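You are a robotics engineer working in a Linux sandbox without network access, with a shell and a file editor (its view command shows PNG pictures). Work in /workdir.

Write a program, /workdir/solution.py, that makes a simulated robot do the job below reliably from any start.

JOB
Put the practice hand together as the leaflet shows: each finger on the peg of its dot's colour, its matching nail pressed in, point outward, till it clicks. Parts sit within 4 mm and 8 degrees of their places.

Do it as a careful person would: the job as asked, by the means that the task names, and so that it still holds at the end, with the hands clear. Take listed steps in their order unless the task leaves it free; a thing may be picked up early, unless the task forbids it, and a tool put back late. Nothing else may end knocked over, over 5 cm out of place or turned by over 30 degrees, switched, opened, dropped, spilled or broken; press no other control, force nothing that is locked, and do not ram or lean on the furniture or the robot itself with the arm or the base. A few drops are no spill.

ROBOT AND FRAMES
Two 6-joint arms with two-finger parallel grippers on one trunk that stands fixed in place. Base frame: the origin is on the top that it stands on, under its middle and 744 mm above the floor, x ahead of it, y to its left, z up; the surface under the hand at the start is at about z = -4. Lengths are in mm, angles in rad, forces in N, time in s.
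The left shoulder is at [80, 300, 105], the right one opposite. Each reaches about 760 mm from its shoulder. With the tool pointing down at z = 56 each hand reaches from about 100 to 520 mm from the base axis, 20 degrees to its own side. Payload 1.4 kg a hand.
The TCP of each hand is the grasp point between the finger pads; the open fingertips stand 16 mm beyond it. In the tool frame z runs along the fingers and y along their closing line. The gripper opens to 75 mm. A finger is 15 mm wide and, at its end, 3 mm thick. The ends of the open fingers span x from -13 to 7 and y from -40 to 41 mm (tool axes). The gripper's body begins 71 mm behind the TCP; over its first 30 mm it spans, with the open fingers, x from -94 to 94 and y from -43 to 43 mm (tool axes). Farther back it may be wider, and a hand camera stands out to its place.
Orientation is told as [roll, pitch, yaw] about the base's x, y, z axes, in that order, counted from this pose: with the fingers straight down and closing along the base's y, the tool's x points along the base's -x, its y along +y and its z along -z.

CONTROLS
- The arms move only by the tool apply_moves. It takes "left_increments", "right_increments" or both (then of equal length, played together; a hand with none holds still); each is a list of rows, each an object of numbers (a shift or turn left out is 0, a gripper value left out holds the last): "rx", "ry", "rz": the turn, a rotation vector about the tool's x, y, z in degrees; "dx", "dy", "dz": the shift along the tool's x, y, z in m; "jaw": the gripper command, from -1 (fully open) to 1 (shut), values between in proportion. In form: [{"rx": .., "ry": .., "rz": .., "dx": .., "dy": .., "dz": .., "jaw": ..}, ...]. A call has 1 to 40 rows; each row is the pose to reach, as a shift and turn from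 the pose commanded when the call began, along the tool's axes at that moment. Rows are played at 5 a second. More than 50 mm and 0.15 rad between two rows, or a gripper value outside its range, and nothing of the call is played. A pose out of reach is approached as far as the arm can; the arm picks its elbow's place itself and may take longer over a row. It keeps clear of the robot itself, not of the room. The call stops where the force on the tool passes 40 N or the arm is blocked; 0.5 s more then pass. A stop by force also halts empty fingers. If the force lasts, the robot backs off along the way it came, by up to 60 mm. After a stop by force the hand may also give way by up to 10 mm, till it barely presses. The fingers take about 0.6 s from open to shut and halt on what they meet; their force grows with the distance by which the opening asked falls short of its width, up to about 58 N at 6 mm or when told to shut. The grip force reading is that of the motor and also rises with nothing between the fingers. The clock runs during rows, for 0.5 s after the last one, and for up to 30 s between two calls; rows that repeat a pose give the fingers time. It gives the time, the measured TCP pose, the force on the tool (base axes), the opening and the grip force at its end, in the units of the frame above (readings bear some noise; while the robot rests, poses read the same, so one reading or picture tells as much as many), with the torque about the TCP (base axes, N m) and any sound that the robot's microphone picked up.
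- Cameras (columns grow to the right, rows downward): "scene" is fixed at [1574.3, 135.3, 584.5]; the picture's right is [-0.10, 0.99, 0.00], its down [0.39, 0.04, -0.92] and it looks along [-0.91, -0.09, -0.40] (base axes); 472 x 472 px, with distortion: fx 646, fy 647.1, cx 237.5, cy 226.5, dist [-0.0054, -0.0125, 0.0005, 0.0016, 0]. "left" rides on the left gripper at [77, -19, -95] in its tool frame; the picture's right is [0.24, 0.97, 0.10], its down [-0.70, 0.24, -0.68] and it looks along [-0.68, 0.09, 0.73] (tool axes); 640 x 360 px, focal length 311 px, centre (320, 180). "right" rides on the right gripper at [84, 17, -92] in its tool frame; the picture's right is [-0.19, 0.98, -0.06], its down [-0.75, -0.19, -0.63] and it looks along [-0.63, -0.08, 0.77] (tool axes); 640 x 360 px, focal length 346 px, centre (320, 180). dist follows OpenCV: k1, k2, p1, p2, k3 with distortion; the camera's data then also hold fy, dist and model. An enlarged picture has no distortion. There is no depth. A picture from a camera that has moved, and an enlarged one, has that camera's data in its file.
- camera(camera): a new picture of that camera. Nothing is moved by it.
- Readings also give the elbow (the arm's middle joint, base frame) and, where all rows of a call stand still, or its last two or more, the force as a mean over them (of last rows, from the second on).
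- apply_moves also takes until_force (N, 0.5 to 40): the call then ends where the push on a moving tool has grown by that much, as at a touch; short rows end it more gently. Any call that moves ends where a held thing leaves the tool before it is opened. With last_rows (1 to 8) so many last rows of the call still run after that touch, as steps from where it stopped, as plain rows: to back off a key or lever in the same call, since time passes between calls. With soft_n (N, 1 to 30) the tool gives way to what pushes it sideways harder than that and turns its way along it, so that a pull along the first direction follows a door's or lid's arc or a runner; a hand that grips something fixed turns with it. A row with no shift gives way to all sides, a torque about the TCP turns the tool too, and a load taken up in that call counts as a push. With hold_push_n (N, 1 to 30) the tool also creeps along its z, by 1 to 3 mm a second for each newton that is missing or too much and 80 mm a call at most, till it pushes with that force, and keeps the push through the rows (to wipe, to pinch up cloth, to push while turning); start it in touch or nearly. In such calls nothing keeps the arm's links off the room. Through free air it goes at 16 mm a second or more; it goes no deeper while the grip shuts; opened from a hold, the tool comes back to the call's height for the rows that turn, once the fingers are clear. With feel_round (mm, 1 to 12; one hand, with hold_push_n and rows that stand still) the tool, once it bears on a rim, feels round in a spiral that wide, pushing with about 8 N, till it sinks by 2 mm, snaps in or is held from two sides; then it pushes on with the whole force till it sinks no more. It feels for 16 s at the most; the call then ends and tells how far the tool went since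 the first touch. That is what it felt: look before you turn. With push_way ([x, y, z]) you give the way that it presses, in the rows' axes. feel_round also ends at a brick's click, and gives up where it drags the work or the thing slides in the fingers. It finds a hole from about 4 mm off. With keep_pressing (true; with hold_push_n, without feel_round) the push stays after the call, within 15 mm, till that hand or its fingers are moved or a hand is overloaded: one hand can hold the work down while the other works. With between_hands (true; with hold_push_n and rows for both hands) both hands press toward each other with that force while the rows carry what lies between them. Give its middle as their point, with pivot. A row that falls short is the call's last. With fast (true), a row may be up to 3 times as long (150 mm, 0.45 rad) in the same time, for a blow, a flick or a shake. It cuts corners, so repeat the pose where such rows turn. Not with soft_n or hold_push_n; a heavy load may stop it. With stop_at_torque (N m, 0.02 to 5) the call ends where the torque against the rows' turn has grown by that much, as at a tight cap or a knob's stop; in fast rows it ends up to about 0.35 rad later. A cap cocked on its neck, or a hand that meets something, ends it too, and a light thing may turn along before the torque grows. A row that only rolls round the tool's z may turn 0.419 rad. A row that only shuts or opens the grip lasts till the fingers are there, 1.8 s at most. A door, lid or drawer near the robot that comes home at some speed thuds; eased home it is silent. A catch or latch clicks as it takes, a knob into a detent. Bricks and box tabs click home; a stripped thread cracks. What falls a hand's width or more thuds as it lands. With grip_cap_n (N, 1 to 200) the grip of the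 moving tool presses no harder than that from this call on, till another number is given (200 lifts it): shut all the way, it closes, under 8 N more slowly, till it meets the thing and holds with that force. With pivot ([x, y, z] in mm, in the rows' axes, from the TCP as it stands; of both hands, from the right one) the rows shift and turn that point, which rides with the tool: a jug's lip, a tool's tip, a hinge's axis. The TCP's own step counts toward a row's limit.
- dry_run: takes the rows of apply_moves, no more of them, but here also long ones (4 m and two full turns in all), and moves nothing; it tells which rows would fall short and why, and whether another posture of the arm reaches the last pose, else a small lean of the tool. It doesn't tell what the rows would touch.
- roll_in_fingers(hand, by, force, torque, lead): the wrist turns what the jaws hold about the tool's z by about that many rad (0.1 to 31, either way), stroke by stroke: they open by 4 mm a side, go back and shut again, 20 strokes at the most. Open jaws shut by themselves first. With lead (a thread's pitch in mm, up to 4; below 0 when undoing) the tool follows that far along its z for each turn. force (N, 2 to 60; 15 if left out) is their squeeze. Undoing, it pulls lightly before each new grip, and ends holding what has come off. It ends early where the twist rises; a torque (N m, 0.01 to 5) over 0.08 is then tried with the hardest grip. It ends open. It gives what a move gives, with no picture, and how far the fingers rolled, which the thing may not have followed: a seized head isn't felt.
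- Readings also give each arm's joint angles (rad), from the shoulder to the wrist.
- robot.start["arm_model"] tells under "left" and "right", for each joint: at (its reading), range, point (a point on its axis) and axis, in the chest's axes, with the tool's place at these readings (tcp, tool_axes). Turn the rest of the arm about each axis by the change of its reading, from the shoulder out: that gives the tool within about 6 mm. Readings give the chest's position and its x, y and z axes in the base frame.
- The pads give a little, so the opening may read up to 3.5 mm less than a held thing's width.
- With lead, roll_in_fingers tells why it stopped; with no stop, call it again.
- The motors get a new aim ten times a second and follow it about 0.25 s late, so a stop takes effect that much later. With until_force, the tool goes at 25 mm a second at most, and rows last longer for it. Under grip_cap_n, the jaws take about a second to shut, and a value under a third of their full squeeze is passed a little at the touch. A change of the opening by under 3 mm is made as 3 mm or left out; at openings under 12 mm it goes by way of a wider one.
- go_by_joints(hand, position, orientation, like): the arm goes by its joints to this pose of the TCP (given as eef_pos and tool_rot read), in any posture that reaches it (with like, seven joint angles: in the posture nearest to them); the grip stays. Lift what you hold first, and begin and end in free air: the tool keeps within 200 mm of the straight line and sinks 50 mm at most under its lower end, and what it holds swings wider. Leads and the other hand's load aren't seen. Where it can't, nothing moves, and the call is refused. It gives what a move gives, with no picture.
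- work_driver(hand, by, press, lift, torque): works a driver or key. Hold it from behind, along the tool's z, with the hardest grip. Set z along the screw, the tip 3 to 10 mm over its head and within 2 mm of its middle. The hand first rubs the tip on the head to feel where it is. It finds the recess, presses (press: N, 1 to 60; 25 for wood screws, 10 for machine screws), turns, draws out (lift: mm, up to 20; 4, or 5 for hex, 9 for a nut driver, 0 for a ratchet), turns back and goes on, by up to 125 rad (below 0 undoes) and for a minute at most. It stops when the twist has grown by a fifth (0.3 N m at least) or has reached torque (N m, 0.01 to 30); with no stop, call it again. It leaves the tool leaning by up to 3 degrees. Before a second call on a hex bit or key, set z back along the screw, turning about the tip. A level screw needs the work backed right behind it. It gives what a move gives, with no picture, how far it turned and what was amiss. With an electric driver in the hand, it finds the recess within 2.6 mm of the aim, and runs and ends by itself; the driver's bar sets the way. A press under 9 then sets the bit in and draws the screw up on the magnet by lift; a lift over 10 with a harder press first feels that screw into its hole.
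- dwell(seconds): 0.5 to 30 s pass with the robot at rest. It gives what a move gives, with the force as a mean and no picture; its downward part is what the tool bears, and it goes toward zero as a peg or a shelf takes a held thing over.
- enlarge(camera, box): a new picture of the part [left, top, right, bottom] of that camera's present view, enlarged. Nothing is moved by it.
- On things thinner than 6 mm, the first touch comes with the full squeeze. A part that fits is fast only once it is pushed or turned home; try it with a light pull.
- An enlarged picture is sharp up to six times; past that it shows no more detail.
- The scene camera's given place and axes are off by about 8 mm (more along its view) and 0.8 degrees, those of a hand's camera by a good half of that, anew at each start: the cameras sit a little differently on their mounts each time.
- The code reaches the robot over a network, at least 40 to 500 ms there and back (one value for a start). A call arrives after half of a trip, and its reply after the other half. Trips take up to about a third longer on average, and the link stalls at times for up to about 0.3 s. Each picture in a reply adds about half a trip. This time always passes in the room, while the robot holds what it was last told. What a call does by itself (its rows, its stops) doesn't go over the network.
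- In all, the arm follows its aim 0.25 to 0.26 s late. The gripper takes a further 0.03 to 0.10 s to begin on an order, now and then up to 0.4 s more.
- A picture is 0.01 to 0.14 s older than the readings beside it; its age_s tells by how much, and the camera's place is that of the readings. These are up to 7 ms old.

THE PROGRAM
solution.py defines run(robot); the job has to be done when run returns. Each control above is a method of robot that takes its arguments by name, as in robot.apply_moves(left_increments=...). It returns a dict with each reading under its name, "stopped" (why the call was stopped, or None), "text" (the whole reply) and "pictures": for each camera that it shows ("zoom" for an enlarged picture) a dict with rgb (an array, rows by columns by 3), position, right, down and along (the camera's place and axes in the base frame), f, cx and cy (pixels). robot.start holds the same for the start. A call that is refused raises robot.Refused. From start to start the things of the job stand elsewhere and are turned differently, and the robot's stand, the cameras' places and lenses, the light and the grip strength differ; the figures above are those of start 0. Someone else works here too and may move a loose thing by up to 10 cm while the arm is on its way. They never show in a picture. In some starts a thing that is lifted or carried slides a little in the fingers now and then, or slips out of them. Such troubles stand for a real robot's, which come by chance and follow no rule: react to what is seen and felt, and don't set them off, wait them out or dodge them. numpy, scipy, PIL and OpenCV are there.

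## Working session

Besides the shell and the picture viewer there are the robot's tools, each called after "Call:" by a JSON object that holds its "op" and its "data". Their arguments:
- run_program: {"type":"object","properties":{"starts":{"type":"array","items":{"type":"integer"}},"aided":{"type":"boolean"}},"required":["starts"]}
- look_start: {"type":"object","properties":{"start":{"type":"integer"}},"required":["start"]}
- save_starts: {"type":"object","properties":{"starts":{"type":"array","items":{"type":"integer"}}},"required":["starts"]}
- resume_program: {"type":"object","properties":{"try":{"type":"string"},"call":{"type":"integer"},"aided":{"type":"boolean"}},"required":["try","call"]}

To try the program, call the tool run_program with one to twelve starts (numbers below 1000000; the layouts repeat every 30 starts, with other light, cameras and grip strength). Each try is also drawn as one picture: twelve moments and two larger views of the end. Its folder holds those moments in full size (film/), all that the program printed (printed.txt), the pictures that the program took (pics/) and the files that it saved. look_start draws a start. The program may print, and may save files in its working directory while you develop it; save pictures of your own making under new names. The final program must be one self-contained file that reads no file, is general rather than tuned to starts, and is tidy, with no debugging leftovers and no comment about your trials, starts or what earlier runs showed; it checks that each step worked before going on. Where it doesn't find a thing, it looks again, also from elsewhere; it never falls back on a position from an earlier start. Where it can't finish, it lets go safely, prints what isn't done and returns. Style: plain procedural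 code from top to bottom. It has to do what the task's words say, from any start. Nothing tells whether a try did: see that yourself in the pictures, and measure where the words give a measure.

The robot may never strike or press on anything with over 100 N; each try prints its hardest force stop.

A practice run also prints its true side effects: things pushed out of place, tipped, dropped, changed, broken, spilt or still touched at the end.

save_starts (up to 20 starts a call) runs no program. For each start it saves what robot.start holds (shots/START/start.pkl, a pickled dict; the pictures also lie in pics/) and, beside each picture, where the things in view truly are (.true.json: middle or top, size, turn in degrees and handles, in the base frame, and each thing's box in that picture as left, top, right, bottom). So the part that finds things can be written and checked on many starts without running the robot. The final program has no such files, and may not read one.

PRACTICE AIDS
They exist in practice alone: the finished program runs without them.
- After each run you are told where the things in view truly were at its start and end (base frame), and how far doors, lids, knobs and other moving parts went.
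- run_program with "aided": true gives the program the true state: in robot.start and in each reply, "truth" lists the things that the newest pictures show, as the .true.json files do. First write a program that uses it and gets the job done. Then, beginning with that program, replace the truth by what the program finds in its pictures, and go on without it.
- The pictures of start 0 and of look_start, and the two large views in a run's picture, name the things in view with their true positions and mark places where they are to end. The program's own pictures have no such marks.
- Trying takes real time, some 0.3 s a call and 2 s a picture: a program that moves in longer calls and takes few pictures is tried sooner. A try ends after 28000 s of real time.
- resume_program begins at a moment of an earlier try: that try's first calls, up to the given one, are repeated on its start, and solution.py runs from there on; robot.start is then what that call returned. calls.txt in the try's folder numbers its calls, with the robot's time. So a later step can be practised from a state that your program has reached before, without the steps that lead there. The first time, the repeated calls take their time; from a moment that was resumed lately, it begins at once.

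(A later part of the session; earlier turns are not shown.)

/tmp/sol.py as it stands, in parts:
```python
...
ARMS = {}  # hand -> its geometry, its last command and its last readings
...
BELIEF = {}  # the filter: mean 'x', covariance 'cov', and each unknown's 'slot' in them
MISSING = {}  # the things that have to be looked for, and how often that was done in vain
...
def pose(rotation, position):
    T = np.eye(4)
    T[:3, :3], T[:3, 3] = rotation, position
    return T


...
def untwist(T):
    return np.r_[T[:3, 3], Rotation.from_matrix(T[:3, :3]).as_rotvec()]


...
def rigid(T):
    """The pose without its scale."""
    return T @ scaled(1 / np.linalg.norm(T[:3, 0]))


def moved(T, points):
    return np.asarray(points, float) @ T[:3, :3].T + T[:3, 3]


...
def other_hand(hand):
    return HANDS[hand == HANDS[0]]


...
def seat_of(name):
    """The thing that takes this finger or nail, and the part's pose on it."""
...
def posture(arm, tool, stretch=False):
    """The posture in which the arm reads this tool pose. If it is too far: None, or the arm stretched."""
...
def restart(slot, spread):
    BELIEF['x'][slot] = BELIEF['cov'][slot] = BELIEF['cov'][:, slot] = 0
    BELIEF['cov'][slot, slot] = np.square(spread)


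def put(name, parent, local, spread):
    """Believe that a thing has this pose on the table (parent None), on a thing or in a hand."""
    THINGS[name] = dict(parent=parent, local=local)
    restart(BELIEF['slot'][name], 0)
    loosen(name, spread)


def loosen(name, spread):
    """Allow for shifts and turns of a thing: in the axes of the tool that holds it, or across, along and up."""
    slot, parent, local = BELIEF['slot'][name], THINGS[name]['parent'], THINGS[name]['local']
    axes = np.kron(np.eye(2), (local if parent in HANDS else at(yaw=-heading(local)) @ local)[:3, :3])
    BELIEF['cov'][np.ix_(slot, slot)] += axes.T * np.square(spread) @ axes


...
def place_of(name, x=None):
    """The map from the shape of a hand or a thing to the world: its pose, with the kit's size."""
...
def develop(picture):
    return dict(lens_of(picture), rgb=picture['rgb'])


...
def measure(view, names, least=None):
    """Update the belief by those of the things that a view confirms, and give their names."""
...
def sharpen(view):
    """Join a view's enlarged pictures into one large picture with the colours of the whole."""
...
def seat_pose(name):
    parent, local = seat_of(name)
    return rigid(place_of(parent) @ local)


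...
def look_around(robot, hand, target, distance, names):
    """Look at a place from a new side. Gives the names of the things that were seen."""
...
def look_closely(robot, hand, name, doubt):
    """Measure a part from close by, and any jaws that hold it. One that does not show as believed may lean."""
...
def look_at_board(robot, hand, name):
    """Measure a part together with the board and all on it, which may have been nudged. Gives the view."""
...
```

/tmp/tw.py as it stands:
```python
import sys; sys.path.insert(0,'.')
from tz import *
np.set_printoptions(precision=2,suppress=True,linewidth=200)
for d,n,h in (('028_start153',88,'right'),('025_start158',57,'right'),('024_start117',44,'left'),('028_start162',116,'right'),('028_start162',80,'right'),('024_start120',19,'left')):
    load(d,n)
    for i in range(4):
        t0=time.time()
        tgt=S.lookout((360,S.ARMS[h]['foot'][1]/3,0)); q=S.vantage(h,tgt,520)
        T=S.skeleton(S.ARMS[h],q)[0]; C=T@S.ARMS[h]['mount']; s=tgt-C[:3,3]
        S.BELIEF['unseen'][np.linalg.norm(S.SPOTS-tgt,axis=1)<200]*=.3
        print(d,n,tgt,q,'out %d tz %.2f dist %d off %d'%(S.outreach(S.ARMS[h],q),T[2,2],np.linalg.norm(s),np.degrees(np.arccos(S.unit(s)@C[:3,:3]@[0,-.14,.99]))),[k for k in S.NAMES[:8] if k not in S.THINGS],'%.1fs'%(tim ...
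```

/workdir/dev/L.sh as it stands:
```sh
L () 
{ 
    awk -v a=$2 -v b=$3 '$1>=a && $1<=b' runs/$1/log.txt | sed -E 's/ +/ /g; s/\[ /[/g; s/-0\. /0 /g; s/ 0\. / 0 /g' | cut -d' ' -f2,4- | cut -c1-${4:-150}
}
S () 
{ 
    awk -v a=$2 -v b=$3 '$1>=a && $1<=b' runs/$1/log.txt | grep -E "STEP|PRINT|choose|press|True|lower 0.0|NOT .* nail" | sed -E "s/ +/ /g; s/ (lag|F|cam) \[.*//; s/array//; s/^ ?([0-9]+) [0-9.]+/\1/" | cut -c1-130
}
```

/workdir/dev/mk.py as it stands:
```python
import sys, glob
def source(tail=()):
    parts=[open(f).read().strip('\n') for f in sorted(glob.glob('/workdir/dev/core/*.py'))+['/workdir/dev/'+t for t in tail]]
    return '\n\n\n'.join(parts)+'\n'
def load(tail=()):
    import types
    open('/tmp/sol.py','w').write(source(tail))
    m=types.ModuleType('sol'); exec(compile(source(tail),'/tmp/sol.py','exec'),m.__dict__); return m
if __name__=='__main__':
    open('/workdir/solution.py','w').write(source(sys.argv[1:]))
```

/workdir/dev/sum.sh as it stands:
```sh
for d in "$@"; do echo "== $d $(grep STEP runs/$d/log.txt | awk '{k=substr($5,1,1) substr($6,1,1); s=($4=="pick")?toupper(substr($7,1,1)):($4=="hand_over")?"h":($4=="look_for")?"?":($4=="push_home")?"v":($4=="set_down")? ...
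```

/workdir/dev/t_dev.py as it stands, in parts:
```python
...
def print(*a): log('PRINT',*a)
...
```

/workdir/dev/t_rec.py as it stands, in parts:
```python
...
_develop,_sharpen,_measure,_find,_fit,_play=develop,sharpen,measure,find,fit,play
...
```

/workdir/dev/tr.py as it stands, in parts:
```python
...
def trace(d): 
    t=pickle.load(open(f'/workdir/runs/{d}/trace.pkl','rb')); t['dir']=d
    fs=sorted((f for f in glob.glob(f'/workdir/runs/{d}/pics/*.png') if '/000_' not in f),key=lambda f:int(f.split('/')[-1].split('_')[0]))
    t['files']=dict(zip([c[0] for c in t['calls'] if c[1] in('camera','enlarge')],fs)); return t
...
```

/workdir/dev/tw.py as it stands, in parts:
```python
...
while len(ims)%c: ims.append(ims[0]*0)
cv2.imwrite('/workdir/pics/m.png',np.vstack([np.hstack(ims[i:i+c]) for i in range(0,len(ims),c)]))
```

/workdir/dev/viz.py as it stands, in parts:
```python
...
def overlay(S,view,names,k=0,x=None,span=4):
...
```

```bash
cd /workdir
python3 dev/mk.py t_rec.py t_dev.py && cat dev/t_rec.py dev/t_dev.py | cut -c1-220 && cat dev/mkres.py | cut -c1-220 && cat dev/tw.py | cut -c1-200 | head -30
```

```text
import pickle, time, traceback
_REC=dict(n=0,truth={},calls=[],snaps=[],clock=0)
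_LOG=open('log.txt','w')
np.set_printoptions(precision=2,suppress=True,linewidth=220)
import builtins
def log(*a): builtins.print('%4d %6.1f'%(_REC['n'],_REC['clock']),*a,file=_LOG,flush=True)
class _Rec:
    def __init__(s,r):
        s.r=r; s.start=r.start; s.Refused=r.Refused
        for t in r.start.get('truth',[]): _REC['truth'][t['name']]=dict(t,n=0)
    def __getattr__(s,k):
        def call(**kw):
            if _REC['n']>_REC.get('limit',1700): raise KeyError('dev limit')
            _REC['n']+=1; r=getattr(s.r,k)(**kw); _REC['clock']=r.get('clock',_REC['clock'])
            for t in r.get('truth') or []: _REC['truth'][t['name']]=dict(t,n=_REC['n'])
            for c,p in r.get('pictures',{}).items(): p['file']='%03d_%s.png'%(_REC['n'],c)
            _REC['calls'].append((_REC['n'],k,kw,{a:b for a,b in r.items() if a!='pictures'}))
            extra=[l for l in r['text'].split('\n') if k in('apply_moves','dwell','go_by_joints') and l.strip() and not l.startswith(('left','right','clock','chest','head','stops so'))]
            if extra or r['stopped']: log('TEXT',extra,r['stopped'])
            return r
        return call
_develop,_sharpen,_measure,_find,_fit,_play=develop,sharpen,measure,find,fit,play
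def develop(p): return dict(_develop(p),file=p.get('file'))
def _strip(ps): return [{k:v for k,v in p.items() if k!='rgb'} for p in ps]
def sharpen(v): v['tiles']=_strip(v['pictures']); return _sharpen(v)
def _snap(kind,v,args):
    _REC['snaps'].append(dict(n=_REC['n'],kind=kind,args=args,truth=dict(_REC['truth']),state=pickle.dumps((ARMS,THINGS,BELIEF,MISSING,DONE)),
        view=dict(hand=v['hand'],pictures=v.get('tiles') or _strip(v['pictures']),big='tiles' in v)))
def d6(T): return untwist(T)*[1,1,1,57.3,57.3,57.3]
def fit(*a,**k):
    r=_fit(*a,**k); _REC['sh']={**_REC.get('sh',{}),**r[2]}; return r
def _sh(): return ' '.join('%s:%d'%(n[:2]+n.split()[-1][0],100*s) for n,s in _REC['sh'].items())
def measure(v,names,*a,**k):
    _snap('measure',v,(list(names),a,k)); _REC['sh']={}; n=list(names)[0]; C=camera_pose(v); P=local_pose(n) if n in THINGS else None
    r=_measure(v,names,*a,**k)
    if 'tiles' not in v or _REC['sh']: log('  measure',v['hand'][0],_sh(),'' if n in r else 'NOT '+n,'cam',d6(np.linalg.inv(C)@camera_pose(v))[:3].round(1),'' if P is None else d6(np.linalg.inv(P)@local_pose(n)).round(1)
    return r
def find(v,name,*a,**k):
    _snap('find',v,name); _REC['sh']={}; r=_find(v,name,*a,**k)
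    if r or _REC['sh']: log('  find',v['hand'][0],name,r,_sh(),(THINGS[name]['parent'],d6(rigid(place_of(name))).round()) if r else '')
    return r
def play(robot,hand,postures,*a,**k):
    try: return _play(robot,hand,postures,*a,**k)
    finally:
        if _REC['calls']: _REC['calls'][-1][3].update(hand=hand,cmd=postures[-1],q=ARMS[hand]['q'],tool=place_of(hand))
def _save():
    pickle.dump({k:_REC[k] for k in('calls','snaps')},open('trace.pkl','wb'))
_close_in,_press,_run,_print,_choose=close_in,press,run,print,choose
def print(*a): log('PRINT',*a)
def err(hand,goal,h=0):
    T=place_of(hand); return (moved(T,(0,0,14))-moved(goal,(0,0,14))-h).round(1),d6(np.linalg.inv(goal)@T)[3:].round(1)
def close_in(robot,hand,goal,heights,*w):
    n=_REC['n']; a=ARMS[hand]; h=heights[-1]
    try: _close_in(robot,hand,goal,heights,*w)
    finally: log('  lower %.1f'%h,'+%d'%(_REC['n']-n-len(heights)),*err(hand,goal,h*unit(a['way_out'])),'lag',((a['command']-a['q'])*1000).round())
def press(robot,hand,goal,place,force):
    z=_press(robot,hand,goal,place,force); r=_REC['calls'][-1][3]; n=held_by(hand)
    log('  press',force,'%.1f'%z[2],*err(hand,goal),'F',r.get(hand+'_wrist_force'),r[hand+'_grip_width'],r.get('heard') or '','rel',d6(np.linalg.inv(seat_pose(n))@rigid(place_of(n))).round(1) if n else ''); return z
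def _g(g): return '%s p%d r%d k%d %s'%(moved(g,(0,0,JAW_TIP)).round(1),np.degrees(np.arcsin(np.clip(g[1,2],-1,1))),np.degrees(np.arctan2(g[0,2],-g[2,2])),np.degrees(g[1,1]),'rt'[int(g[1,0]<0)])
def choose(v,name,*a):
    if held_by(v['hand'])!=name: return _choose(v,name,*a)
    _snap('choose',v,name); r=_choose(v,name,*a); log('  choose',name,r,_g(grip_on(name))); return r
def _wrap(k,show):
    f=globals()[k]
    def g(robot,*a):
        _REC['snaps'].append(dict(n=_REC['n'],kind='plan',args=(k,)+a,state=pickle.dumps((ARMS,THINGS,BELIEF,MISSING,DONE))))
        log('STEP',k,*show(*a)); return f(robot,*a)
    globals()[k]=g
_wrap('pick',lambda n,h,g:(n,h,_g(g),THINGS[n]['parent']))
_wrap('insert',lambda n,h:(n,h,_g(grip_on(n))))
_wrap('push_home',lambda n,h,g:(n,h,seat_error(n)))
_wrap('set_down',lambda n,h,s:(n,h,_g(grip_on(n)),d6(s).round()))
_wrap('hand_over',lambda n,h,c,s:(n,h,_g(grip_on(n)),'->',_g(c),s[:3,3].round()))
_wrap('look_for',lambda n:(n,MISSING[n]))
_wrap('draw_near',lambda n:(n,))
def _sk(): return np.round([moved(np.linalg.inv(seat_pose(c+' finger')),centre_of(c+' nail'))[0] for c in COLOURS],1)
_wrap('inspect',lambda:(_sk(),))
_wrap('straighten',lambda c:(c,'finger',_sk()))
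_wrap('stand_back',lambda:(_sk() if len(DONE)==10 else '',))
_leave_in_seat=leave_in_seat
def leave_in_seat(robot,hand,name):
    _leave_in_seat(robot,hand,name); log('SEATED' if name in DONE else 'stands',name,d6(np.linalg.inv(seat_of(name)[1])@local_pose(name)).round(1),clicks())
def run(robot):
    t=time.time()
    try: _run(_Rec(robot))
    except Exception: log('CRASH',traceback.format_exc()); _print('CRASH')
    log('END %.0f s'%(time.time()-t)); _print(len(DONE),'done',_REC['n'],'calls %.0f s'%(time.time()-t)); _save()
# mkres.py RUN n : solution.py that goes on from the plan snapshot at call n (use resume_program RUN n)
import sys,pickle,base64,mk
d,n=sys.argv[1],int(sys.argv[2]); t=pickle.load(open(f'/workdir/runs/{d}/trace.pkl','rb'))
sn=[s for s in t['snaps'] if s['n']==n and s['kind']=='plan'][-1]
tail='''
def _run(robot):
    for D,v in zip((ARMS,THINGS,BELIEF,MISSING,DONE),pickle.loads(__import__('base64').b64decode(%r))): D.clear(); D.update(v)
    SOUNDS.extend(['snap']*sum(p.endswith('nail') for p in DONE))
    for _ in range(3):
        if not assemble(robot) or finish(robot): break
    persist(robot, stand_back)
'''%base64.b64encode(sn['state'])
open('/workdir/solution.py','w').write(mk.source(['t_rec.py','t_dev.py']+sys.argv[3:4])+tail+'SEED=%s\n'%(sys.argv[4:5] or [0])[0])
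# the taker's first look at a part in the other hand
import mk,glob,pickle,numpy as np,cv2,sys,os,viz
np.set_printoptions(precision=1,suppress=True,linewidth=200)
S=mk.load()
if not os.path.exists('/tmp/take.pkl'):
    C=[]
    for d in sorted(glob.glob('/workdir/runs/04[67]*')):
        t=pickle.load(open(d+'/trace.pkl','rb')); ns=[c[0] for c in t['calls'] if c[1] in('camera','enlarge')]
        F=dict(zip(ns,sorted(glob.glob(d+'/pics/*.png'),key=lambda f:int(f.split('/')[-1].split('_')[0]))[-len(ns):]))
        bad={int(l[:4]) for l in open(d+'/log.txt') if 'NOT' in l}
        for s in t['snaps']:
            if s['kind']=='measure' and s['n'] in bad and not s['view']['big']:
                name=s['args'][0][0]; T=pickle.loads(s['state'])[1]
                if name in T and T[name]['parent']==S.other_hand(s['view']['hand']):
                    ps=[dict(p,rgb=cv2.imread(F[int(p['file'].split('_')[0])])[...,::-1].copy()) for p in s['view']['pictures']]
                    C.append((d.split('/')[-1],s['n'],name,s['state'],s['view']['hand'],ps))
    pickle.dump(C,open('/tmp/take.pkl','wb'))
ims=[]
for i,(d,n,name,state,hand,ps) in enumerate(pickle.load(open('/tmp/take.pkl','rb'))):
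    for D,v in zip((S.ARMS,S.THINGS,S.BELIEF,S.MISSING,S.DONE),pickle.loads(state)): D.clear(); D.update(v)
    v=dict(hand=hand,pictures=list(ps)); P=S.in_camera(v,name); r=''; db=S.doubt_of(v,name)
    if sys.argv[1:]:
        S.close_view=lambda *a:v; gv=S.other_hand(hand); S.put(name,gv,S.local_pose(name),[.5,.2,.5,.015,.015,.015]); S.restart(S.BELIEF['slot'][gv][S.WOBBLE],np.multiply(S.WOBBLE_SPREAD,4))
        try: S.look_closely(None,hand,name,[0]*6); r='ok'
        except RuntimeError as e: r=str(e)
        r=(r,S.untwist(np.linalg.solve(P,S.in_camera(v,name)))*[1,1,1,57,57,57],[int(100*x) for x in S.fit(v,[name,gv],.4)[2].values()])
    print(i,d[9:],n,name[:2],'%.1f'%db,*r,flush=True)
    im=viz.overlay(S,dict(hand=hand,pictures=ps),[name,S.other_hand(hand)],1)[:,140:500]; im=cv2.resize(im,(260,260),interpolation=cv2.INTER_AREA); cv2.putText(im,str(i),(2,14),0,.5,(0,255,255),1); im
ims=ims[:12]; c=min(6,len(ims))
while len(ims)%c: ims.append(ims[0]*0)
```

Call:
{"op": "run_program", "data": {"starts": [326,330,323], "aided": true}}

```text
start 326: the program ran to its end; ended at 967 s after 716 calls; force stops 0; side effects: none; picture: runs/050_start326/film.png
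truly, at the start (base frame, mm): practice hand board middle [379.0, 101.0, 20.0], turned -97.0 degrees; practice thumb middle [330.0, 319.0, 4.0], turned 173.0 degrees; practice index finger middle [358.0, 389.0, 4.0], turned 96.0 degrees; practice middle finger middle [152.0, 107.0, 4.0], turned 10.0 degrees; practice ring finger middle [422.0, 339.0, 4.0], turned -104.0 degrees; practice little finger middle [444.0, 275.0, 4.0], turned 96.0 degrees; red false nail middle [368.0, -113.0, 12.0], turned -121.0 degrees; yellow false nail middle [427.0, -148.0, 12.0], turned -121.0 degrees; teal false nail middle [310.0, -78.0, 12.0], turned -121.0 degrees; blue false nail middle [375.0, -169.0, 12.0], turned -121.0 degrees; purple false nail middle [316.0, -134.0, 12.0], turned -121.0 degrees; nail holder middle [361.0, -134.0, 4.0], turned -121.0 degrees; leaflet middle [635.0, 153.0, 138.0], turned -90.0 degrees
truly, at the end (base frame, mm): practice hand board middle [379.0, 101.0, 20.0], turned -97.0 degrees; practice thumb middle [395.0, 42.0, 16.0], turned -45.0 degrees; practice index finger middle [343.0, 75.0, 16.0], turned -78.0 degrees; practice middle finger middle [336.0, 106.0, 16.0], turned -93.0 degrees; practice ring finger middle [346.0, 135.0, 16.0], turned -106.0 degrees; practice little finger middle [367.0, 160.0, 16.0], turned -122.0 degrees; red false nail middle [376.0, 22.0, 18.0], turned -44.0 degrees; yellow false nail middle [308.0, 68.0, 18.0], turned -79.0 degrees; teal false nail middle [294.0, 109.0, 18.0], turned -93.0 degrees; blue false nail middle [309.0, 146.0, 18.0], turned -108.0 degrees; purple false nail middle [342.0, 176.0, 18.0], turned -123.0 degrees; nail holder middle [359.0, -136.0, 4.0], turned -121.0 degrees
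10 done 716 calls 1062 s

start 330: the program ran to its end; ended at 1318 s after 889 calls; force stops 0; side effects: none; picture: runs/050_start330/film.png
truly, at the start (base frame, mm): practice hand board middle [409.0, 93.0, 21.0], turned 30.0 degrees; practice thumb middle [602.0, -81.0, 5.0], turned 118.0 degrees; practice index finger middle [396.0, -149.0, 5.0], turned 17.0 degrees; practice middle finger middle [763.0, -98.0, 5.0], turned 114.0 degrees; practice ring finger middle [588.0, -211.0, 5.0], turned -71.0 degrees; practice little finger middle [715.0, -202.0, 5.0], turned 18.0 degrees; red false nail middle [174.0, -19.0, 13.0], turned 173.0 degrees; yellow false nail middle [165.0, -87.0, 13.0], turned 173.0 degrees; teal false nail middle [182.0, 48.0, 13.0], turned 173.0 degrees; blue false nail middle [126.0, -48.0, 13.0], turned 173.0 degrees; purple false nail middle [134.0, 20.0, 13.0], turned 173.0 degrees; leaflet middle [444.0, -374.0, 123.0], turned 175.0 degrees; nail holder middle [151.0, -21.0, 4.0], turned 173.0 degrees
truly, at the end (base frame, mm): practice hand board middle [409.0, 93.0, 21.0], turned 30.0 degrees; practice thumb middle [447.0, 142.0, 17.0], turned 82.0 degrees; practice index finger middle [451.0, 80.0, 17.0], turned 49.0 degrees; practice middle finger middle [431.0, 55.0, 17.0], turned 34.0 degrees; practice ring finger middle [401.0, 45.0, 17.0], turned 21.0 degrees; practice little finger middle [370.0, 48.0, 17.0], turned 6.0 degrees; red false nail middle [474.0, 138.0, 18.0], turned 82.0 degrees; yellow false nail middle [479.0, 57.0, 18.0], turned 49.0 degrees; teal false nail middle [454.0, 20.0, 18.0], turned 34.0 degrees; blue false nail middle [415.0, 9.0, 18.0], turned 21.0 degrees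; purple false nail middle [373.0, 19.0, 18.0], turned 6.0 degrees; leaflet middle [444.0, -374.0, 123.0], turned 175.0 degrees
10 done 889 calls 1386 s

start 323: the program ran to its end; ended at 694 s after 638 calls; force stops 0; side effects: none; picture: runs/050_start323/film.png
truly, at the start (base frame, mm): practice hand board middle [264.0, 108.0, 16.0], turned -95.0 degrees; practice thumb middle [3.0, 111.0, 0.0], turned -177.0 degrees; practice index finger middle [190.0, 360.0, 0.0], turned -170.0 degrees; practice middle finger middle [258.0, 278.0, 0.0], turned -21.0 degrees; practice ring finger middle [196.0, 500.0, 0.0], turned 68.0 degrees; practice little finger middle [87.0, 59.0, 0.0], turned -2.0 degrees; red false nail middle [320.0, -87.0, 8.0], turned -74.0 degrees; yellow false nail middle [387.0, -68.0, 8.0], turned -74.0 degrees; teal false nail middle [253.0, -105.0, 8.0], turned -74.0 degrees; blue false nail middle [366.0, -121.0, 8.0], turned -74.0 degrees; purple false nail middle [299.0, -140.0, 8.0], turned -74.0 degrees; nail holder middle [330.0, -107.0, -1.0], turned -74.0 degrees; leaflet middle [556.0, 91.0, 113.0], turned -88.0 degrees
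truly, at the end (base frame, mm): practice hand board middle [264.0, 108.0, 16.0], turned -95.0 degrees; practice thumb middle [283.0, 48.0, 12.0], turned -44.0 degrees; practice index finger middle [229.0, 80.0, 12.0], turned -76.0 degrees; practice middle finger middle [219.0, 111.0, 12.0], turned -90.0 degrees; practice ring finger middle [228.0, 141.0, 12.0], turned -103.0 degrees; practice little finger middle [249.0, 167.0, 12.0], turned -121.0 degrees; red false nail middle [263.0, 28.0, 13.0], turned -43.0 degrees; yellow false nail middle [193.0, 72.0, 13.0], turned -77.0 degrees; teal false nail middle [176.0, 111.0, 13.0], turned -89.0 degrees; blue false nail middle [190.0, 150.0, 13.0], turned -104.0 degrees; purple false nail middle [223.0, 182.0, 13.0], turned -120.0 degrees; nail holder middle [329.0, -108.0, -1.0], turned -74.0 degrees
10 done 638 calls 867 s
```

```bash
cd /workdir && cp dev/final_v13.py solution.py && N=14 W=110 bash dev/sum.sh 050_start326 050_start330 050_start323 | cut -c1-220; echo; grep -E "measure|SEATED|STEP (insert|push)" runs/050_start326/log.txt | awk '$1>440' | grep -E "blf|SEATED|STEP" | cut -c1-170 | head -50
```

```text
== 050_start326  tf:Ri bf:L?Li yf:L_L_?Li pf:L_Li rf:Li? tn:Li bn:Riv yn:Ri pn:Li rn:Ri bf:s rf:s [0:I [-:I
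 158 193.8 PRINT the blue finger is not where it was
 254 317.4 PRINT the yellow finger does not show in the jaws
 255 321.1 TEXT ['stopped in row 1 (left hand): the held thing left the tool; the commanded pose is now the me
 255 321.1 PRINT the left arm stopped: stopped in row 1 (left hand): the held thing left the tool; the command
 513 669.7 PRINT the blue nail is not home yet
== 050_start330  tf:R_Li bf:Ri yf:R_Li pf:R?d?R_Li rf:R_Li? tn:Riv?v bn:Ri yn:R_Li pn:R_Li rn:R_Li tf:s [-:II
 301 435.3 PRINT the purple finger is not where it was
 538 791.6 PRINT the teal nail is not home yet
 556 820.5 PRINT the jaws have missed the teal nail
== 050_start323  tf:Li bf:Li yf:Li pf:Ri rf:Lii? tn:Li bn:Ri yn:Rii pn:Liv rn:Ri [0:II
 336 351.8 PRINT no free way for the left hand
 489 522.8 PRINT the yellow nail has not gone into its seat
 556 597.4 PRINT the purple nail is not home yet

 443  572.9 STEP insert teal nail left [-0.1 -2.8  5.7] p7 r0 k0 t
 448  577.4   measure l ten:92 bob:99 tef:99 blf:97 yef:98 puf:94 ref:92  cam [-0.  -0.1  0.1] [ 0.  -0.2  0.2 -0.2  0.1  0. ]
 452  582.7   measure l ten:94 bob:99 tef:97 blf:95 yef:98 puf:87 ref:86  cam [-0. -0.  0.] [-0.  -0.3  0.2 -0.2  0.1  0.1]
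 465  601.7   measure l ten:97 bob:98 tef:98 blf:99 yef:95 puf:90 ref:86  cam [0.  0.  0.1] [-0.1 -0.   0.6  0.2 -0.   0.3]
 465  601.7 SEATED teal nail [-0.1 -0.   0.6  0.2 -0.   0.3] 1
 486  628.8 STEP insert blue nail right [-0.4 -1.4  4.7] p0 r-11 k0 t
 491  633.4   measure r bln:92 bob:99 tef:99 blf:97 yef:97 puf:98 ref:93 ten:100  cam [0.1 0.  0. ] [-0.  -0.2  0.3 -0.1  0.1 -0. ]
 495  638.8   measure r bln:95 bob:99 tef:99 blf:98 yef:93 puf:96 ref:88 ten:98  cam [-0.1 -0.1  0.3] [-0.  -0.2  0.2 -0.3 -0.   0. ]
 513  669.7   measure r bln:95 bob:98 tef:100 blf:99 yef:92 puf:98 ten:98  cam [-0.  -0.1  0.1] [ 0.3  0.4  1.2  0.4  0.1 -0.2]
 513  669.7 STEP push_home blue nail left [0.33 0.38 1.17 0.01 0.   0.  ]
 518  681.8   measure l bln:93 bob:99 tef:100 blf:99 yef:100 puf:98 ref:94 ten:100  cam [ 0. -0.  0.] [ 0.  -0.1  0.1  0.   0.2 -0.1]
 540  709.2   measure l bln:96 bob:98 tef:100 blf:100 yef:94 puf:97 ref:91 ten:97  cam [-0.1 -0.1  0. ] [ 0.1 -0.   0.4  0.1 -0.  -0.8]
 540  709.2 SEATED blue nail [ 0.1 -0.   0.4  0.1 -0.  -0.8] 2
 560  735.7 STEP insert yellow nail right [-0.  -1.5  5.5] p8 r0 k0 t
 565  739.7   measure r yen:86 bob:99 tef:100 blf:96 yef:98 puf:93 ref:95 ten:100 bln:80  cam [ 0.1  0.1 -0. ] [ 0.  -0.1  0.1 -0.1 -0.   0.1]
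 569  745.3   measure r yen:80 bob:99 tef:99 blf:84 yef:98 puf:90 ref:95 ten:92 bln:90  cam [ 0.1 -0.2  0.2] [-0.  -0.1  0.1 -0.1  0.1 -0. ]
 583  767.9   measure r yen:95 bob:98 tef:100 blf:96 yef:98 puf:89 ref:97 ten:96 bln:93  cam [-0.1 -0.   0.1] [ 0.2 -0.2  0.4  0.4  0.3  0.1]
 583  767.9 SEATED yellow nail [ 0.2 -0.2  0.4  0.4  0.3  0.1] 3
 603  797.8 STEP insert purple nail left [-0.  -2.7  9.1] p15 r1 k0 t
 608  802.4   measure l pun:90 bob:99 tef:98 blf:99 yef:94 puf:100 ref:86 ten:89 bln:97 yen:86  cam [-0.2  0.2 -0.1] [-0.  -0.1  0.  -0.1 -0.2  0.1]
 612  807.9   measure l pun:94 bob:99 tef:92 blf:99 yef:90 puf:98 ref:81 ten:90 bln:93 yen:76  cam [ 0.   0.3 -0.2] [ 0.  -0.2  0.2 -0.  -0.1  0.1]
 626  829.5   measure l pun:96 bob:98 tef:95 blf:100 yef:92 puf:100 ref:64 ten:89 bln:92 yen:95  cam [ 0.  0. -0.] [-0.1 -0.2  0.2  0.1  0.1 -0.1]
 626  829.5 SEATED purple nail [-0.1 -0.2  0.2  0.1  0.1 -0.1] 4
 643  853.1 STEP insert red nail right [ 0.1 -1.1  5.4] p8 r0 k0 t
 648  857.6   measure r ren:87 bob:71 tef:96 blf:86 yef:97 puf:90 ref:99 bln:73 pun:61  cam [-0.   0.2  0. ] [-0.  -0.1  0.1 -0.  -0.1  0.2]
 652  863.8   measure r ren:92 bob:48 tef:96 blf:86 yef:89 puf:90 ref:100 ten:50 bln:35 yen:82 pun:73  cam [-0.   0.1 -0. ] [-0.   0.   0.1 -0.  -0.  -0.1]
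 665  887.6   measure r ren:96 bob:42 tef:96 blf:84 yef:94 puf:88 ref:97 ten:100 bln:69 pun:54  cam [-0.1 -0.1  0. ] [-0.2  0.   0.5 -0.1 -0.2  0.1]
 665  887.6 SEATED red nail [-0.2  0.   0.5 -0.1 -0.2  0.1] 5
 670  900.8   measure l blf:100 bob:99 tef:100 yef:98 puf:99 ref:76 ten:98 bln:86 yen:96 pun:74 ren:89  cam [ 0.1 -0.  -0.1] [ 0.1 -0.1  0.   0.   0.1 -0.2]
 675  906.2   measure l blf:99 bob:98 tef:99 yef:94 puf:97 ref:47 ten:98 bln:87 yen:69 pun:63 ren:75  cam [-0.  -0.   0.1] [ 0.  -0.   0.  -0.1  0.1 -0. ]
 684  920.2   measure l blf:99 bob:98 tef:100 yef:93 puf:100 ten:98 bln:91 yen:90 pun:80 ren:83  cam [-0.  -0.1  0.1] [ 0.2  0.2  0.7 -0.5 -0.  -0. ]
 684  920.2 SEATED blue finger [ 0.2  0.2  0.7 -0.5 -0.  -0. ] 5
 702  944.4 SEATED red finger [ 0.   0.6  0.3 -0.4 -0.7  0.2] 5
 715  955.5   measure l blf:99  cam [ 0. -0.  0.] [ 0.1  0.4  0.4 -0.1 -0.7 -0. ]
```

```bash
cd /workdir/dev && cat ../runs/049_start326/pics/500_*.json | cut -c1-600; echo; cat viz.py | cut -c1-200 | head -20
cat > rp.py <<'E'
# replay of stored pictures of an unlogged run with the belief of a logged run of the same start
import mk,glob,pickle,json,numpy as np,cv2,sys,viz
np.set_printoptions(precision=1,suppress=True,linewidth=200)
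S=mk.load()
def setup(run,logged,n):
    global C,F
    C={int(l.split()[0]):l.split()[3] for l in open(f'/workdir/runs/{run}/calls.txt')}
    fs=sorted((f for f in glob.glob(f'/workdir/runs/{run}/pics/*.png') if '/000_' not in f),key=lambda f:int(f.split('/')[-1].split('_')[0]))
    F=dict(zip([k for k in sorted(C) if C[k] in('camera','enlarge')],fs))
    t=pickle.load(open(f'/workdir/runs/{logged}/trace.pkl','rb')); s=[s for s in t['snaps'] if s['n']==n and s['kind']=='plan'][-1]
    for D,v in zip((S.ARMS,S.THINGS,S.BELIEF,S.MISSING,S.DONE),pickle.loads(s['state'])): D.clear(); D.update(v)
    return C
def pic(n):
    j=json.load(open(F[n][:-4]+'.json')); return dict(j,rgb=cv2.imread(F[n])[...,::-1].copy())
def view(n,opening):
    hand=F[n].split('_')[-1][:-4]; p=pic(n); arm=S.ARMS[hand]
    T=S.pose(S.Rotation.from_matrix(np.c_[p['right'],p['down'],p['along']]).as_matrix(),p['position'])@np.linalg.inv(arm['mount'])
    arm.update(q=S.posture(arm,T,True),opening=opening); o=S.ARMS[S.other_hand(hand)]; o['q']=o['rest']
    S.restart(S.BELIEF['slot'][hand][S.WOBBLE],S.WOBBLE_SPREAD); ps=[S.develop(p)]
    while C.get(n+len(ps))=='enlarge': ps.append(S.develop(pic(n+len(ps))))
    return dict(hand=hand,pictures=ps)
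LOG=[]; _fit=S.fit
def fit(*a,**k):
    r=_fit(*a,**k); LOG.append(' '.join('%s:%d'%(n[:2]+n.split()[-1][0],100*s) for n,s in r[2].items())); return r
S.fit=fit
def rel(n): return S.untwist(np.linalg.inv(S.seat_pose(n))@S.rigid(S.place_of(n)))*[1,1,1,57.3,57.3,57.3]
def close(n,name,opening=50):
    v=view(n,opening); S.close_view=lambda *a:v; LOG.clear()
    try: S.look_at_board(None,v['hand'],name); r='ok'
    except RuntimeError as e: r=str(e)
    print(n,v['hand'][0],r,'|',LOG[0],'| n',rel(name),'f',rel(S.seat_of(name)[0]),flush=True); return v
def around(n):
    v=view(n,75); S.travel=S.set_jaws=S.vantage=lambda *a:None
    def overview(*a): S.measure(dict(v,pictures=v['pictures'][:1]),[v['hand']]); return S.sharpen(v)
    S.overview=overview
    seen=S.look_around(None,v['hand'],[0,0,0],260,sorted(S.NAMES,key=lambda o:o in S.PARTS and o in S.MISSING))
    print(n,'around',len(seen),list(S.MISSING),'n',rel('blue nail'),'f',rel('blue finger'),flush=True)
E
cat > rp1.py <<'E'
from rp import *
C=setup('049_start326','050_start326',513); N='blue nail'
S.loosen('board',[2,2,0,0,0,.02])
for c in S.COLOURS: S.loosen(c+' finger',[.5,.5,.1,0,.02,.03])
S.put(N,*S.seat_of(N),[.7,.7,1,.02,.03,.03]); ims=[]
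for n in (608,613,647,666):
    v=close(n,N); S.MISSING.clear(); ims.append(viz.overlay(S,v,[N,'blue finger'],1))
S.put(N,*S.seat_of(N),[.7,.7,1,.02,.03,.03])
for n in (983,1000):
    v=close(n,N); S.MISSING.clear(); ims.append(viz.overlay(S,v,[N,'blue finger'],1))
cv2.imwrite('/workdir/pics/m.png',np.vstack([np.hstack([i[:,80:560] for i in ims[k:k+3]]) for k in(0,3)]))
E
python3 rp1.py
```

```text
{"position": [304.2, -152.9, 265.8], "right": [0.9739, -0.1096, 0.1989], "down": [-0.1202, -0.9919, 0.0416], "along": [0.1928, -0.0645, -0.9791], "f": 1051.9, "cx": 320.0, "cy": -178.3, "age_s": 0.087}

import cv2,numpy as np
def overlay(S,view,names,k=0,x=None,span=4):
    p=view['pictures'][k]; im=p['rgb'][...,::-1].copy()
    bodies=list(names)+[o for o in [*S.HANDS,*S.THINGS] if o not in names]
    scene=S.scene_of(view,bodies,x)
    rows=S.outline(p,scene,len(names))
    if len(rows):
        o,c=S.edges(cv2.GaussianBlur(p['rgb'].astype('f4'),(0,0),.8),rows,span)
        for r,a,b in zip(rows,o,c):
            col=(0,0,255) if b==0 else (0,255,0) if abs(a)<1.5 else (255,255,0)
            u=r[3:5]; v=u+a*r[5:7]*(b>0)
            cv2.line(im,tuple(int(round(t)) for t in u),tuple(int(round(t)) for t in v),col,1)
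    return im
608 r ok | bln:98 bob:99 tef:100 blf:100 yef:95 puf:98 ten:100 | n [-0.2  0.2  1.2  0.3 -0.2 -0.9] f [ 0.3  0.1  0.5 -0.2 -0.8 -0.7]
613 r ok | bln:95 bob:99 tef:99 blf:98 puf:88 ten:76 | n [-0.4  0.2  1.3 -0.1  0.6 -1. ] f [ 0.3  0.3  0.5 -0.2  0.  -0.6]
647 l ok | bln:97 bob:98 tef:96 blf:98 yef:83 puf:94 ref:83 ten:92 | n [-0.4  0.2  1.2  0.2  0.9 -0.6] f [ 0.4  0.2  0.5 -0.3 -1.2 -2.5]
666 r ok | bln:95 bob:99 tef:100 blf:96 puf:90 ten:95 | n [-0.5  0.2  1.3  0.1  1.4 -0.5] f [ 0.3  0.3  0.5 -0.3 -0.6 -2.7]
983 r the blue finger is not where it was | bln:91 bob:73 tef:98 blf:39 puf:94 ten:86 | n [ 2.1  0.   0.1 -0.1  2.2 -0.2] f [ 0.4  0.4  0.6 -0.3  2.3 -0.9]
1000 l the blue finger is not where it was | bln:97 bob:99 tef:100 blf:67 yef:96 puf:97 ref:86 ten:98 | n [ 2.3  0.   0.1  0.2  1.9 -0.6] f [ 0.5  0.3  0.6 -0.3  2.2 -0.6]
```

View /workdir/pics/m.png

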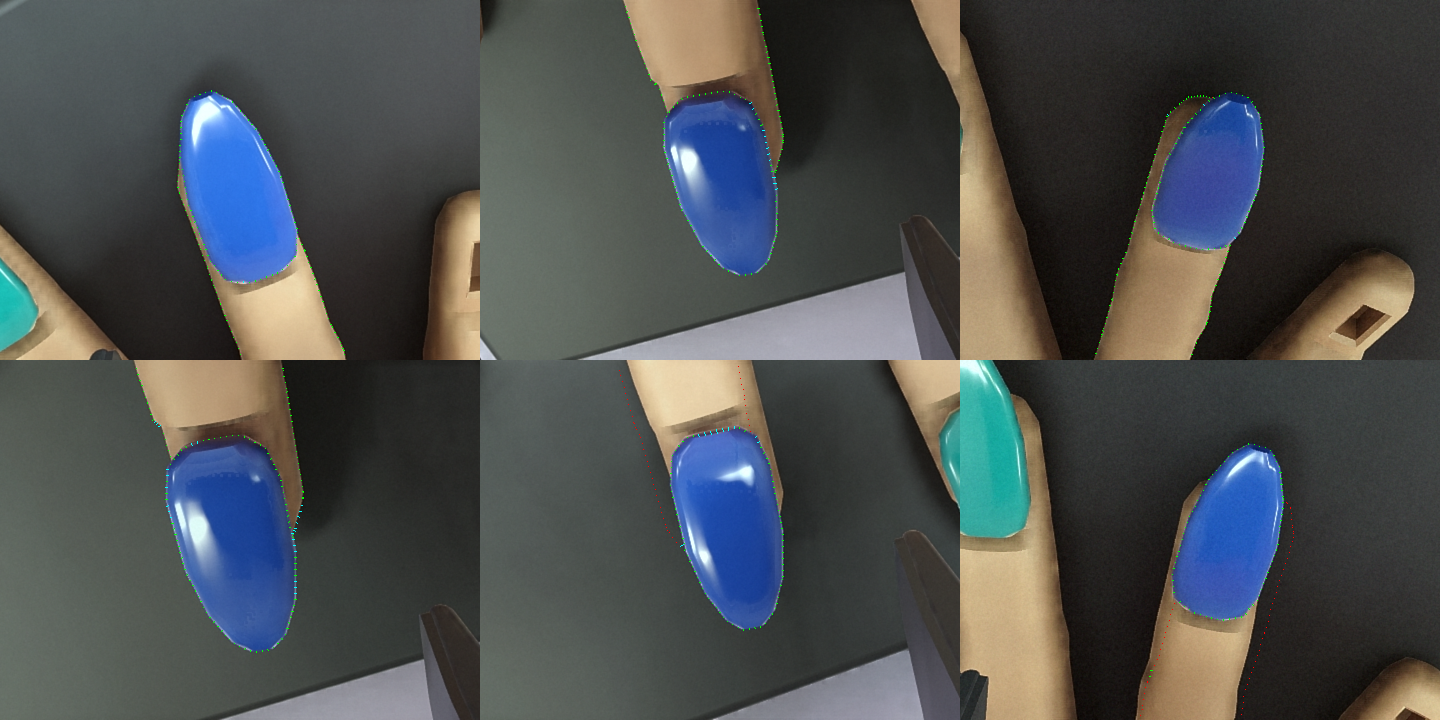

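```bash
cd /workdir/dev && cat > rp2.py <<'E'
from rp import *
C=setup('049_start326','050_start326',513); N='blue nail'
S.loosen('board',[2,2,0,0,0,.02])
for c in S.COLOURS: S.loosen(c+' finger',[.5,.5,.1,0,.02,.03])
S.put(N,*S.seat_of(N),[.7,.7,1,.02,.03,.03]); ims=[]
for n in (608,613): close(n,N)
for n in (616,621):
    v=view(n,21.6); S.close_view=lambda *a:v; S.look_closely(None,v['hand'],N,S.IN_JAWS); print(n,rel(N), S.moved(np.linalg.inv(S.rigid(S.place_of(N)))@S.place_of(v['hand']),(0,0,S.JAW_TIP)))
S.MISSING[N]=1
for a,n in ((635,647),(652,666),(672,684),(689,0)):
    around(a)
    if n: close(n,N)
E
python3 rp2.py; cd ..; . dev/L.sh; L 050_start330 536 590 150 | head -50
```

```text
608 r ok | bln:98 bob:99 tef:100 blf:100 yef:95 puf:98 ten:100 | n [-0.2  0.2  1.2  0.3 -0.2 -0.9] f [ 0.3  0.1  0.5 -0.2 -0.8 -0.7]
613 r ok | bln:95 bob:99 tef:99 blf:98 puf:88 ten:76 | n [-0.4  0.2  1.3 -0.1  0.6 -1. ] f [ 0.3  0.3  0.5 -0.2  0.  -0.6]
616 [-0.5  0.2  1.4 -0.1  1.  -0.9] [-1.4 -2.4 38.6]
621 [-0.4  0.2  1.4 -0.2  1.2 -0.9] [-1.2 -2.5 21.5]
635 around 8 [] n [-4.2  1.8  1.8 16.5  9.6  1.1] f [ 0.1  0.3  0.5 -0.3  0.4 -0.6]
647 l the blue nail is not where it was | bln:47 bob:99 tef:96 blf:100 yef:83 puf:94 ref:79 ten:93 | n [-2.4  1.7  1.8 16.4 10.7  2.6] f [ 0.1  0.2  0.6 -0.3 -0.5 -2.2]
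652 around 9 [] n [-0.5 -0.1  0.8 -0.  -0.3 -0.1] f [ 0.1  0.4  0.5 -0.3 -0.5 -2.7]
666 r ok | bln:94 bob:99 tef:100 blf:98 puf:91 ten:93 | n [-0.5  0.   1.3  0.   0.2 -0. ] f [ 0.1  0.5  0.5 -0.3  0.3 -2.7]
672 around 11 [] n [-0.5 -0.1  1.1 -0.3  0.2  0.1] f [ 0.1  0.5  0.5 -0.2  0.1 -2.8]
684 l ok | bln:97 bob:98 tef:91 blf:99 yef:87 puf:94 ref:79 ten:93 | n [-0.6 -0.1  1.2  0.1  0.3  0.1] f [ 0.1  0.5  0.5 -0.3 -0.1 -2.8]
689 around 13 [] n [-0.6 -0.   1.2  0.1  0.3  0.1] f [-0.   0.5  0.5 -0.2 -0.  -2.8]
538 measure r ten:87 bob:99 blf:100 yef:94 tef:100 puf:99 cam [-0.2 0 0.3] [-0.3 -0.2 0.9 -0.1 0.5 -2.5]
538 PRINT the teal nail is not home yet
538 STEP push_home teal nail left [0.28 0.19 0.82 0 0.01 0.04]
543 measure l ten:89 bob:99 blf:95 yef:97 tef:100 cam [0.5 0.1 0 ] [0.1 0.1 0.3 0.4 -0.2 -0.2]
546 measure l ten:92 cam [-0.1 0 0.1] [0.1 0.1 0.1 0.2 -0.2 -0.1]
549 lower 18.0 +0 [-1. 1. -3.2] [0.1 0.6 -0.2] lag [-1. -6. 2. -4. -5. -7.]
551 measure l ten:91 cam [0 0 0.] [0. 0.1 0.1 0.1 -0.1 -0.1]
555 lower 0.0 +1 [-0.1 0.1 0.5] [0. 0 0.1] lag [-1. -1. 1. -3. -3. -1.]
556 PRINT the jaws have missed the teal nail
557 STEP look_for teal nail 0
560 measure l lel:96 cam [0 0 0.] 
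569 measure l bob:97 cam [-0.2 0 0.2] [0. -0.4 0 0 0. 0.1]
569 measure l tef:98 cam [-0.2 -0.1 -0.1] [0.2 -0.2 -0.1 0.1 0.2 -0.3]
569 measure l blf:95 cam [-0.1 0.1 0 ] [0.2 -0.1 -0.1 0.1 -0.1 -0.1]
569 measure l yef:100 cam [0.1 0 0.1] [0.2 -0.1 -0.1 0 0.3 0 ]
569 measure l puf:98 cam [0 0 0.] [0. -0.1 0 0 0. 0.1]
569 measure l ref:97 cam [0 0 0.] [0. 0.1 0.1 0 0.1 0 ]
569 find l teal nail True ten:66 ('teal finger', array([448., 23., 19., 1., 1., 31.]))
569 STEP push_home teal nail right [0.47 0.39 0.94 0.02 0.01 0.04]
575 measure r ten:97 bob:96 blf:100 yef:96 tef:100 puf:100 ref:95 cam [0. 0 -0.2] [0.2 0 0.8 -0.6 -0.3 -0.5]
578 measure r ten:98 cam [-0.1 0 0 ] [0. 0 0.1 -0.3 -0.1 -0.2]
581 lower 18.0 +0 [1.6 0.4 0.3] [0.1 0.1 0.3] lag [1. -3. 6. -5. 1. 1.]
583 measure r ten:97 cam [0.3 0.3 0.2] [0.1 -0.1 0.1 0 -0.2 -0.1]
588 lower 0.0 +2 [-0.2 -0.3 -0.3] [0. -0.1 0.1] lag [0 -4. -7. 1. 0 4.]
590 press 0 2.4 [0.6 0.4 2.4] [0.6 0 0 ] F [-1.4, -1.6, 0.0] 13.3 rel [0.8 0 2.5 0 -0.6 0 ]
```

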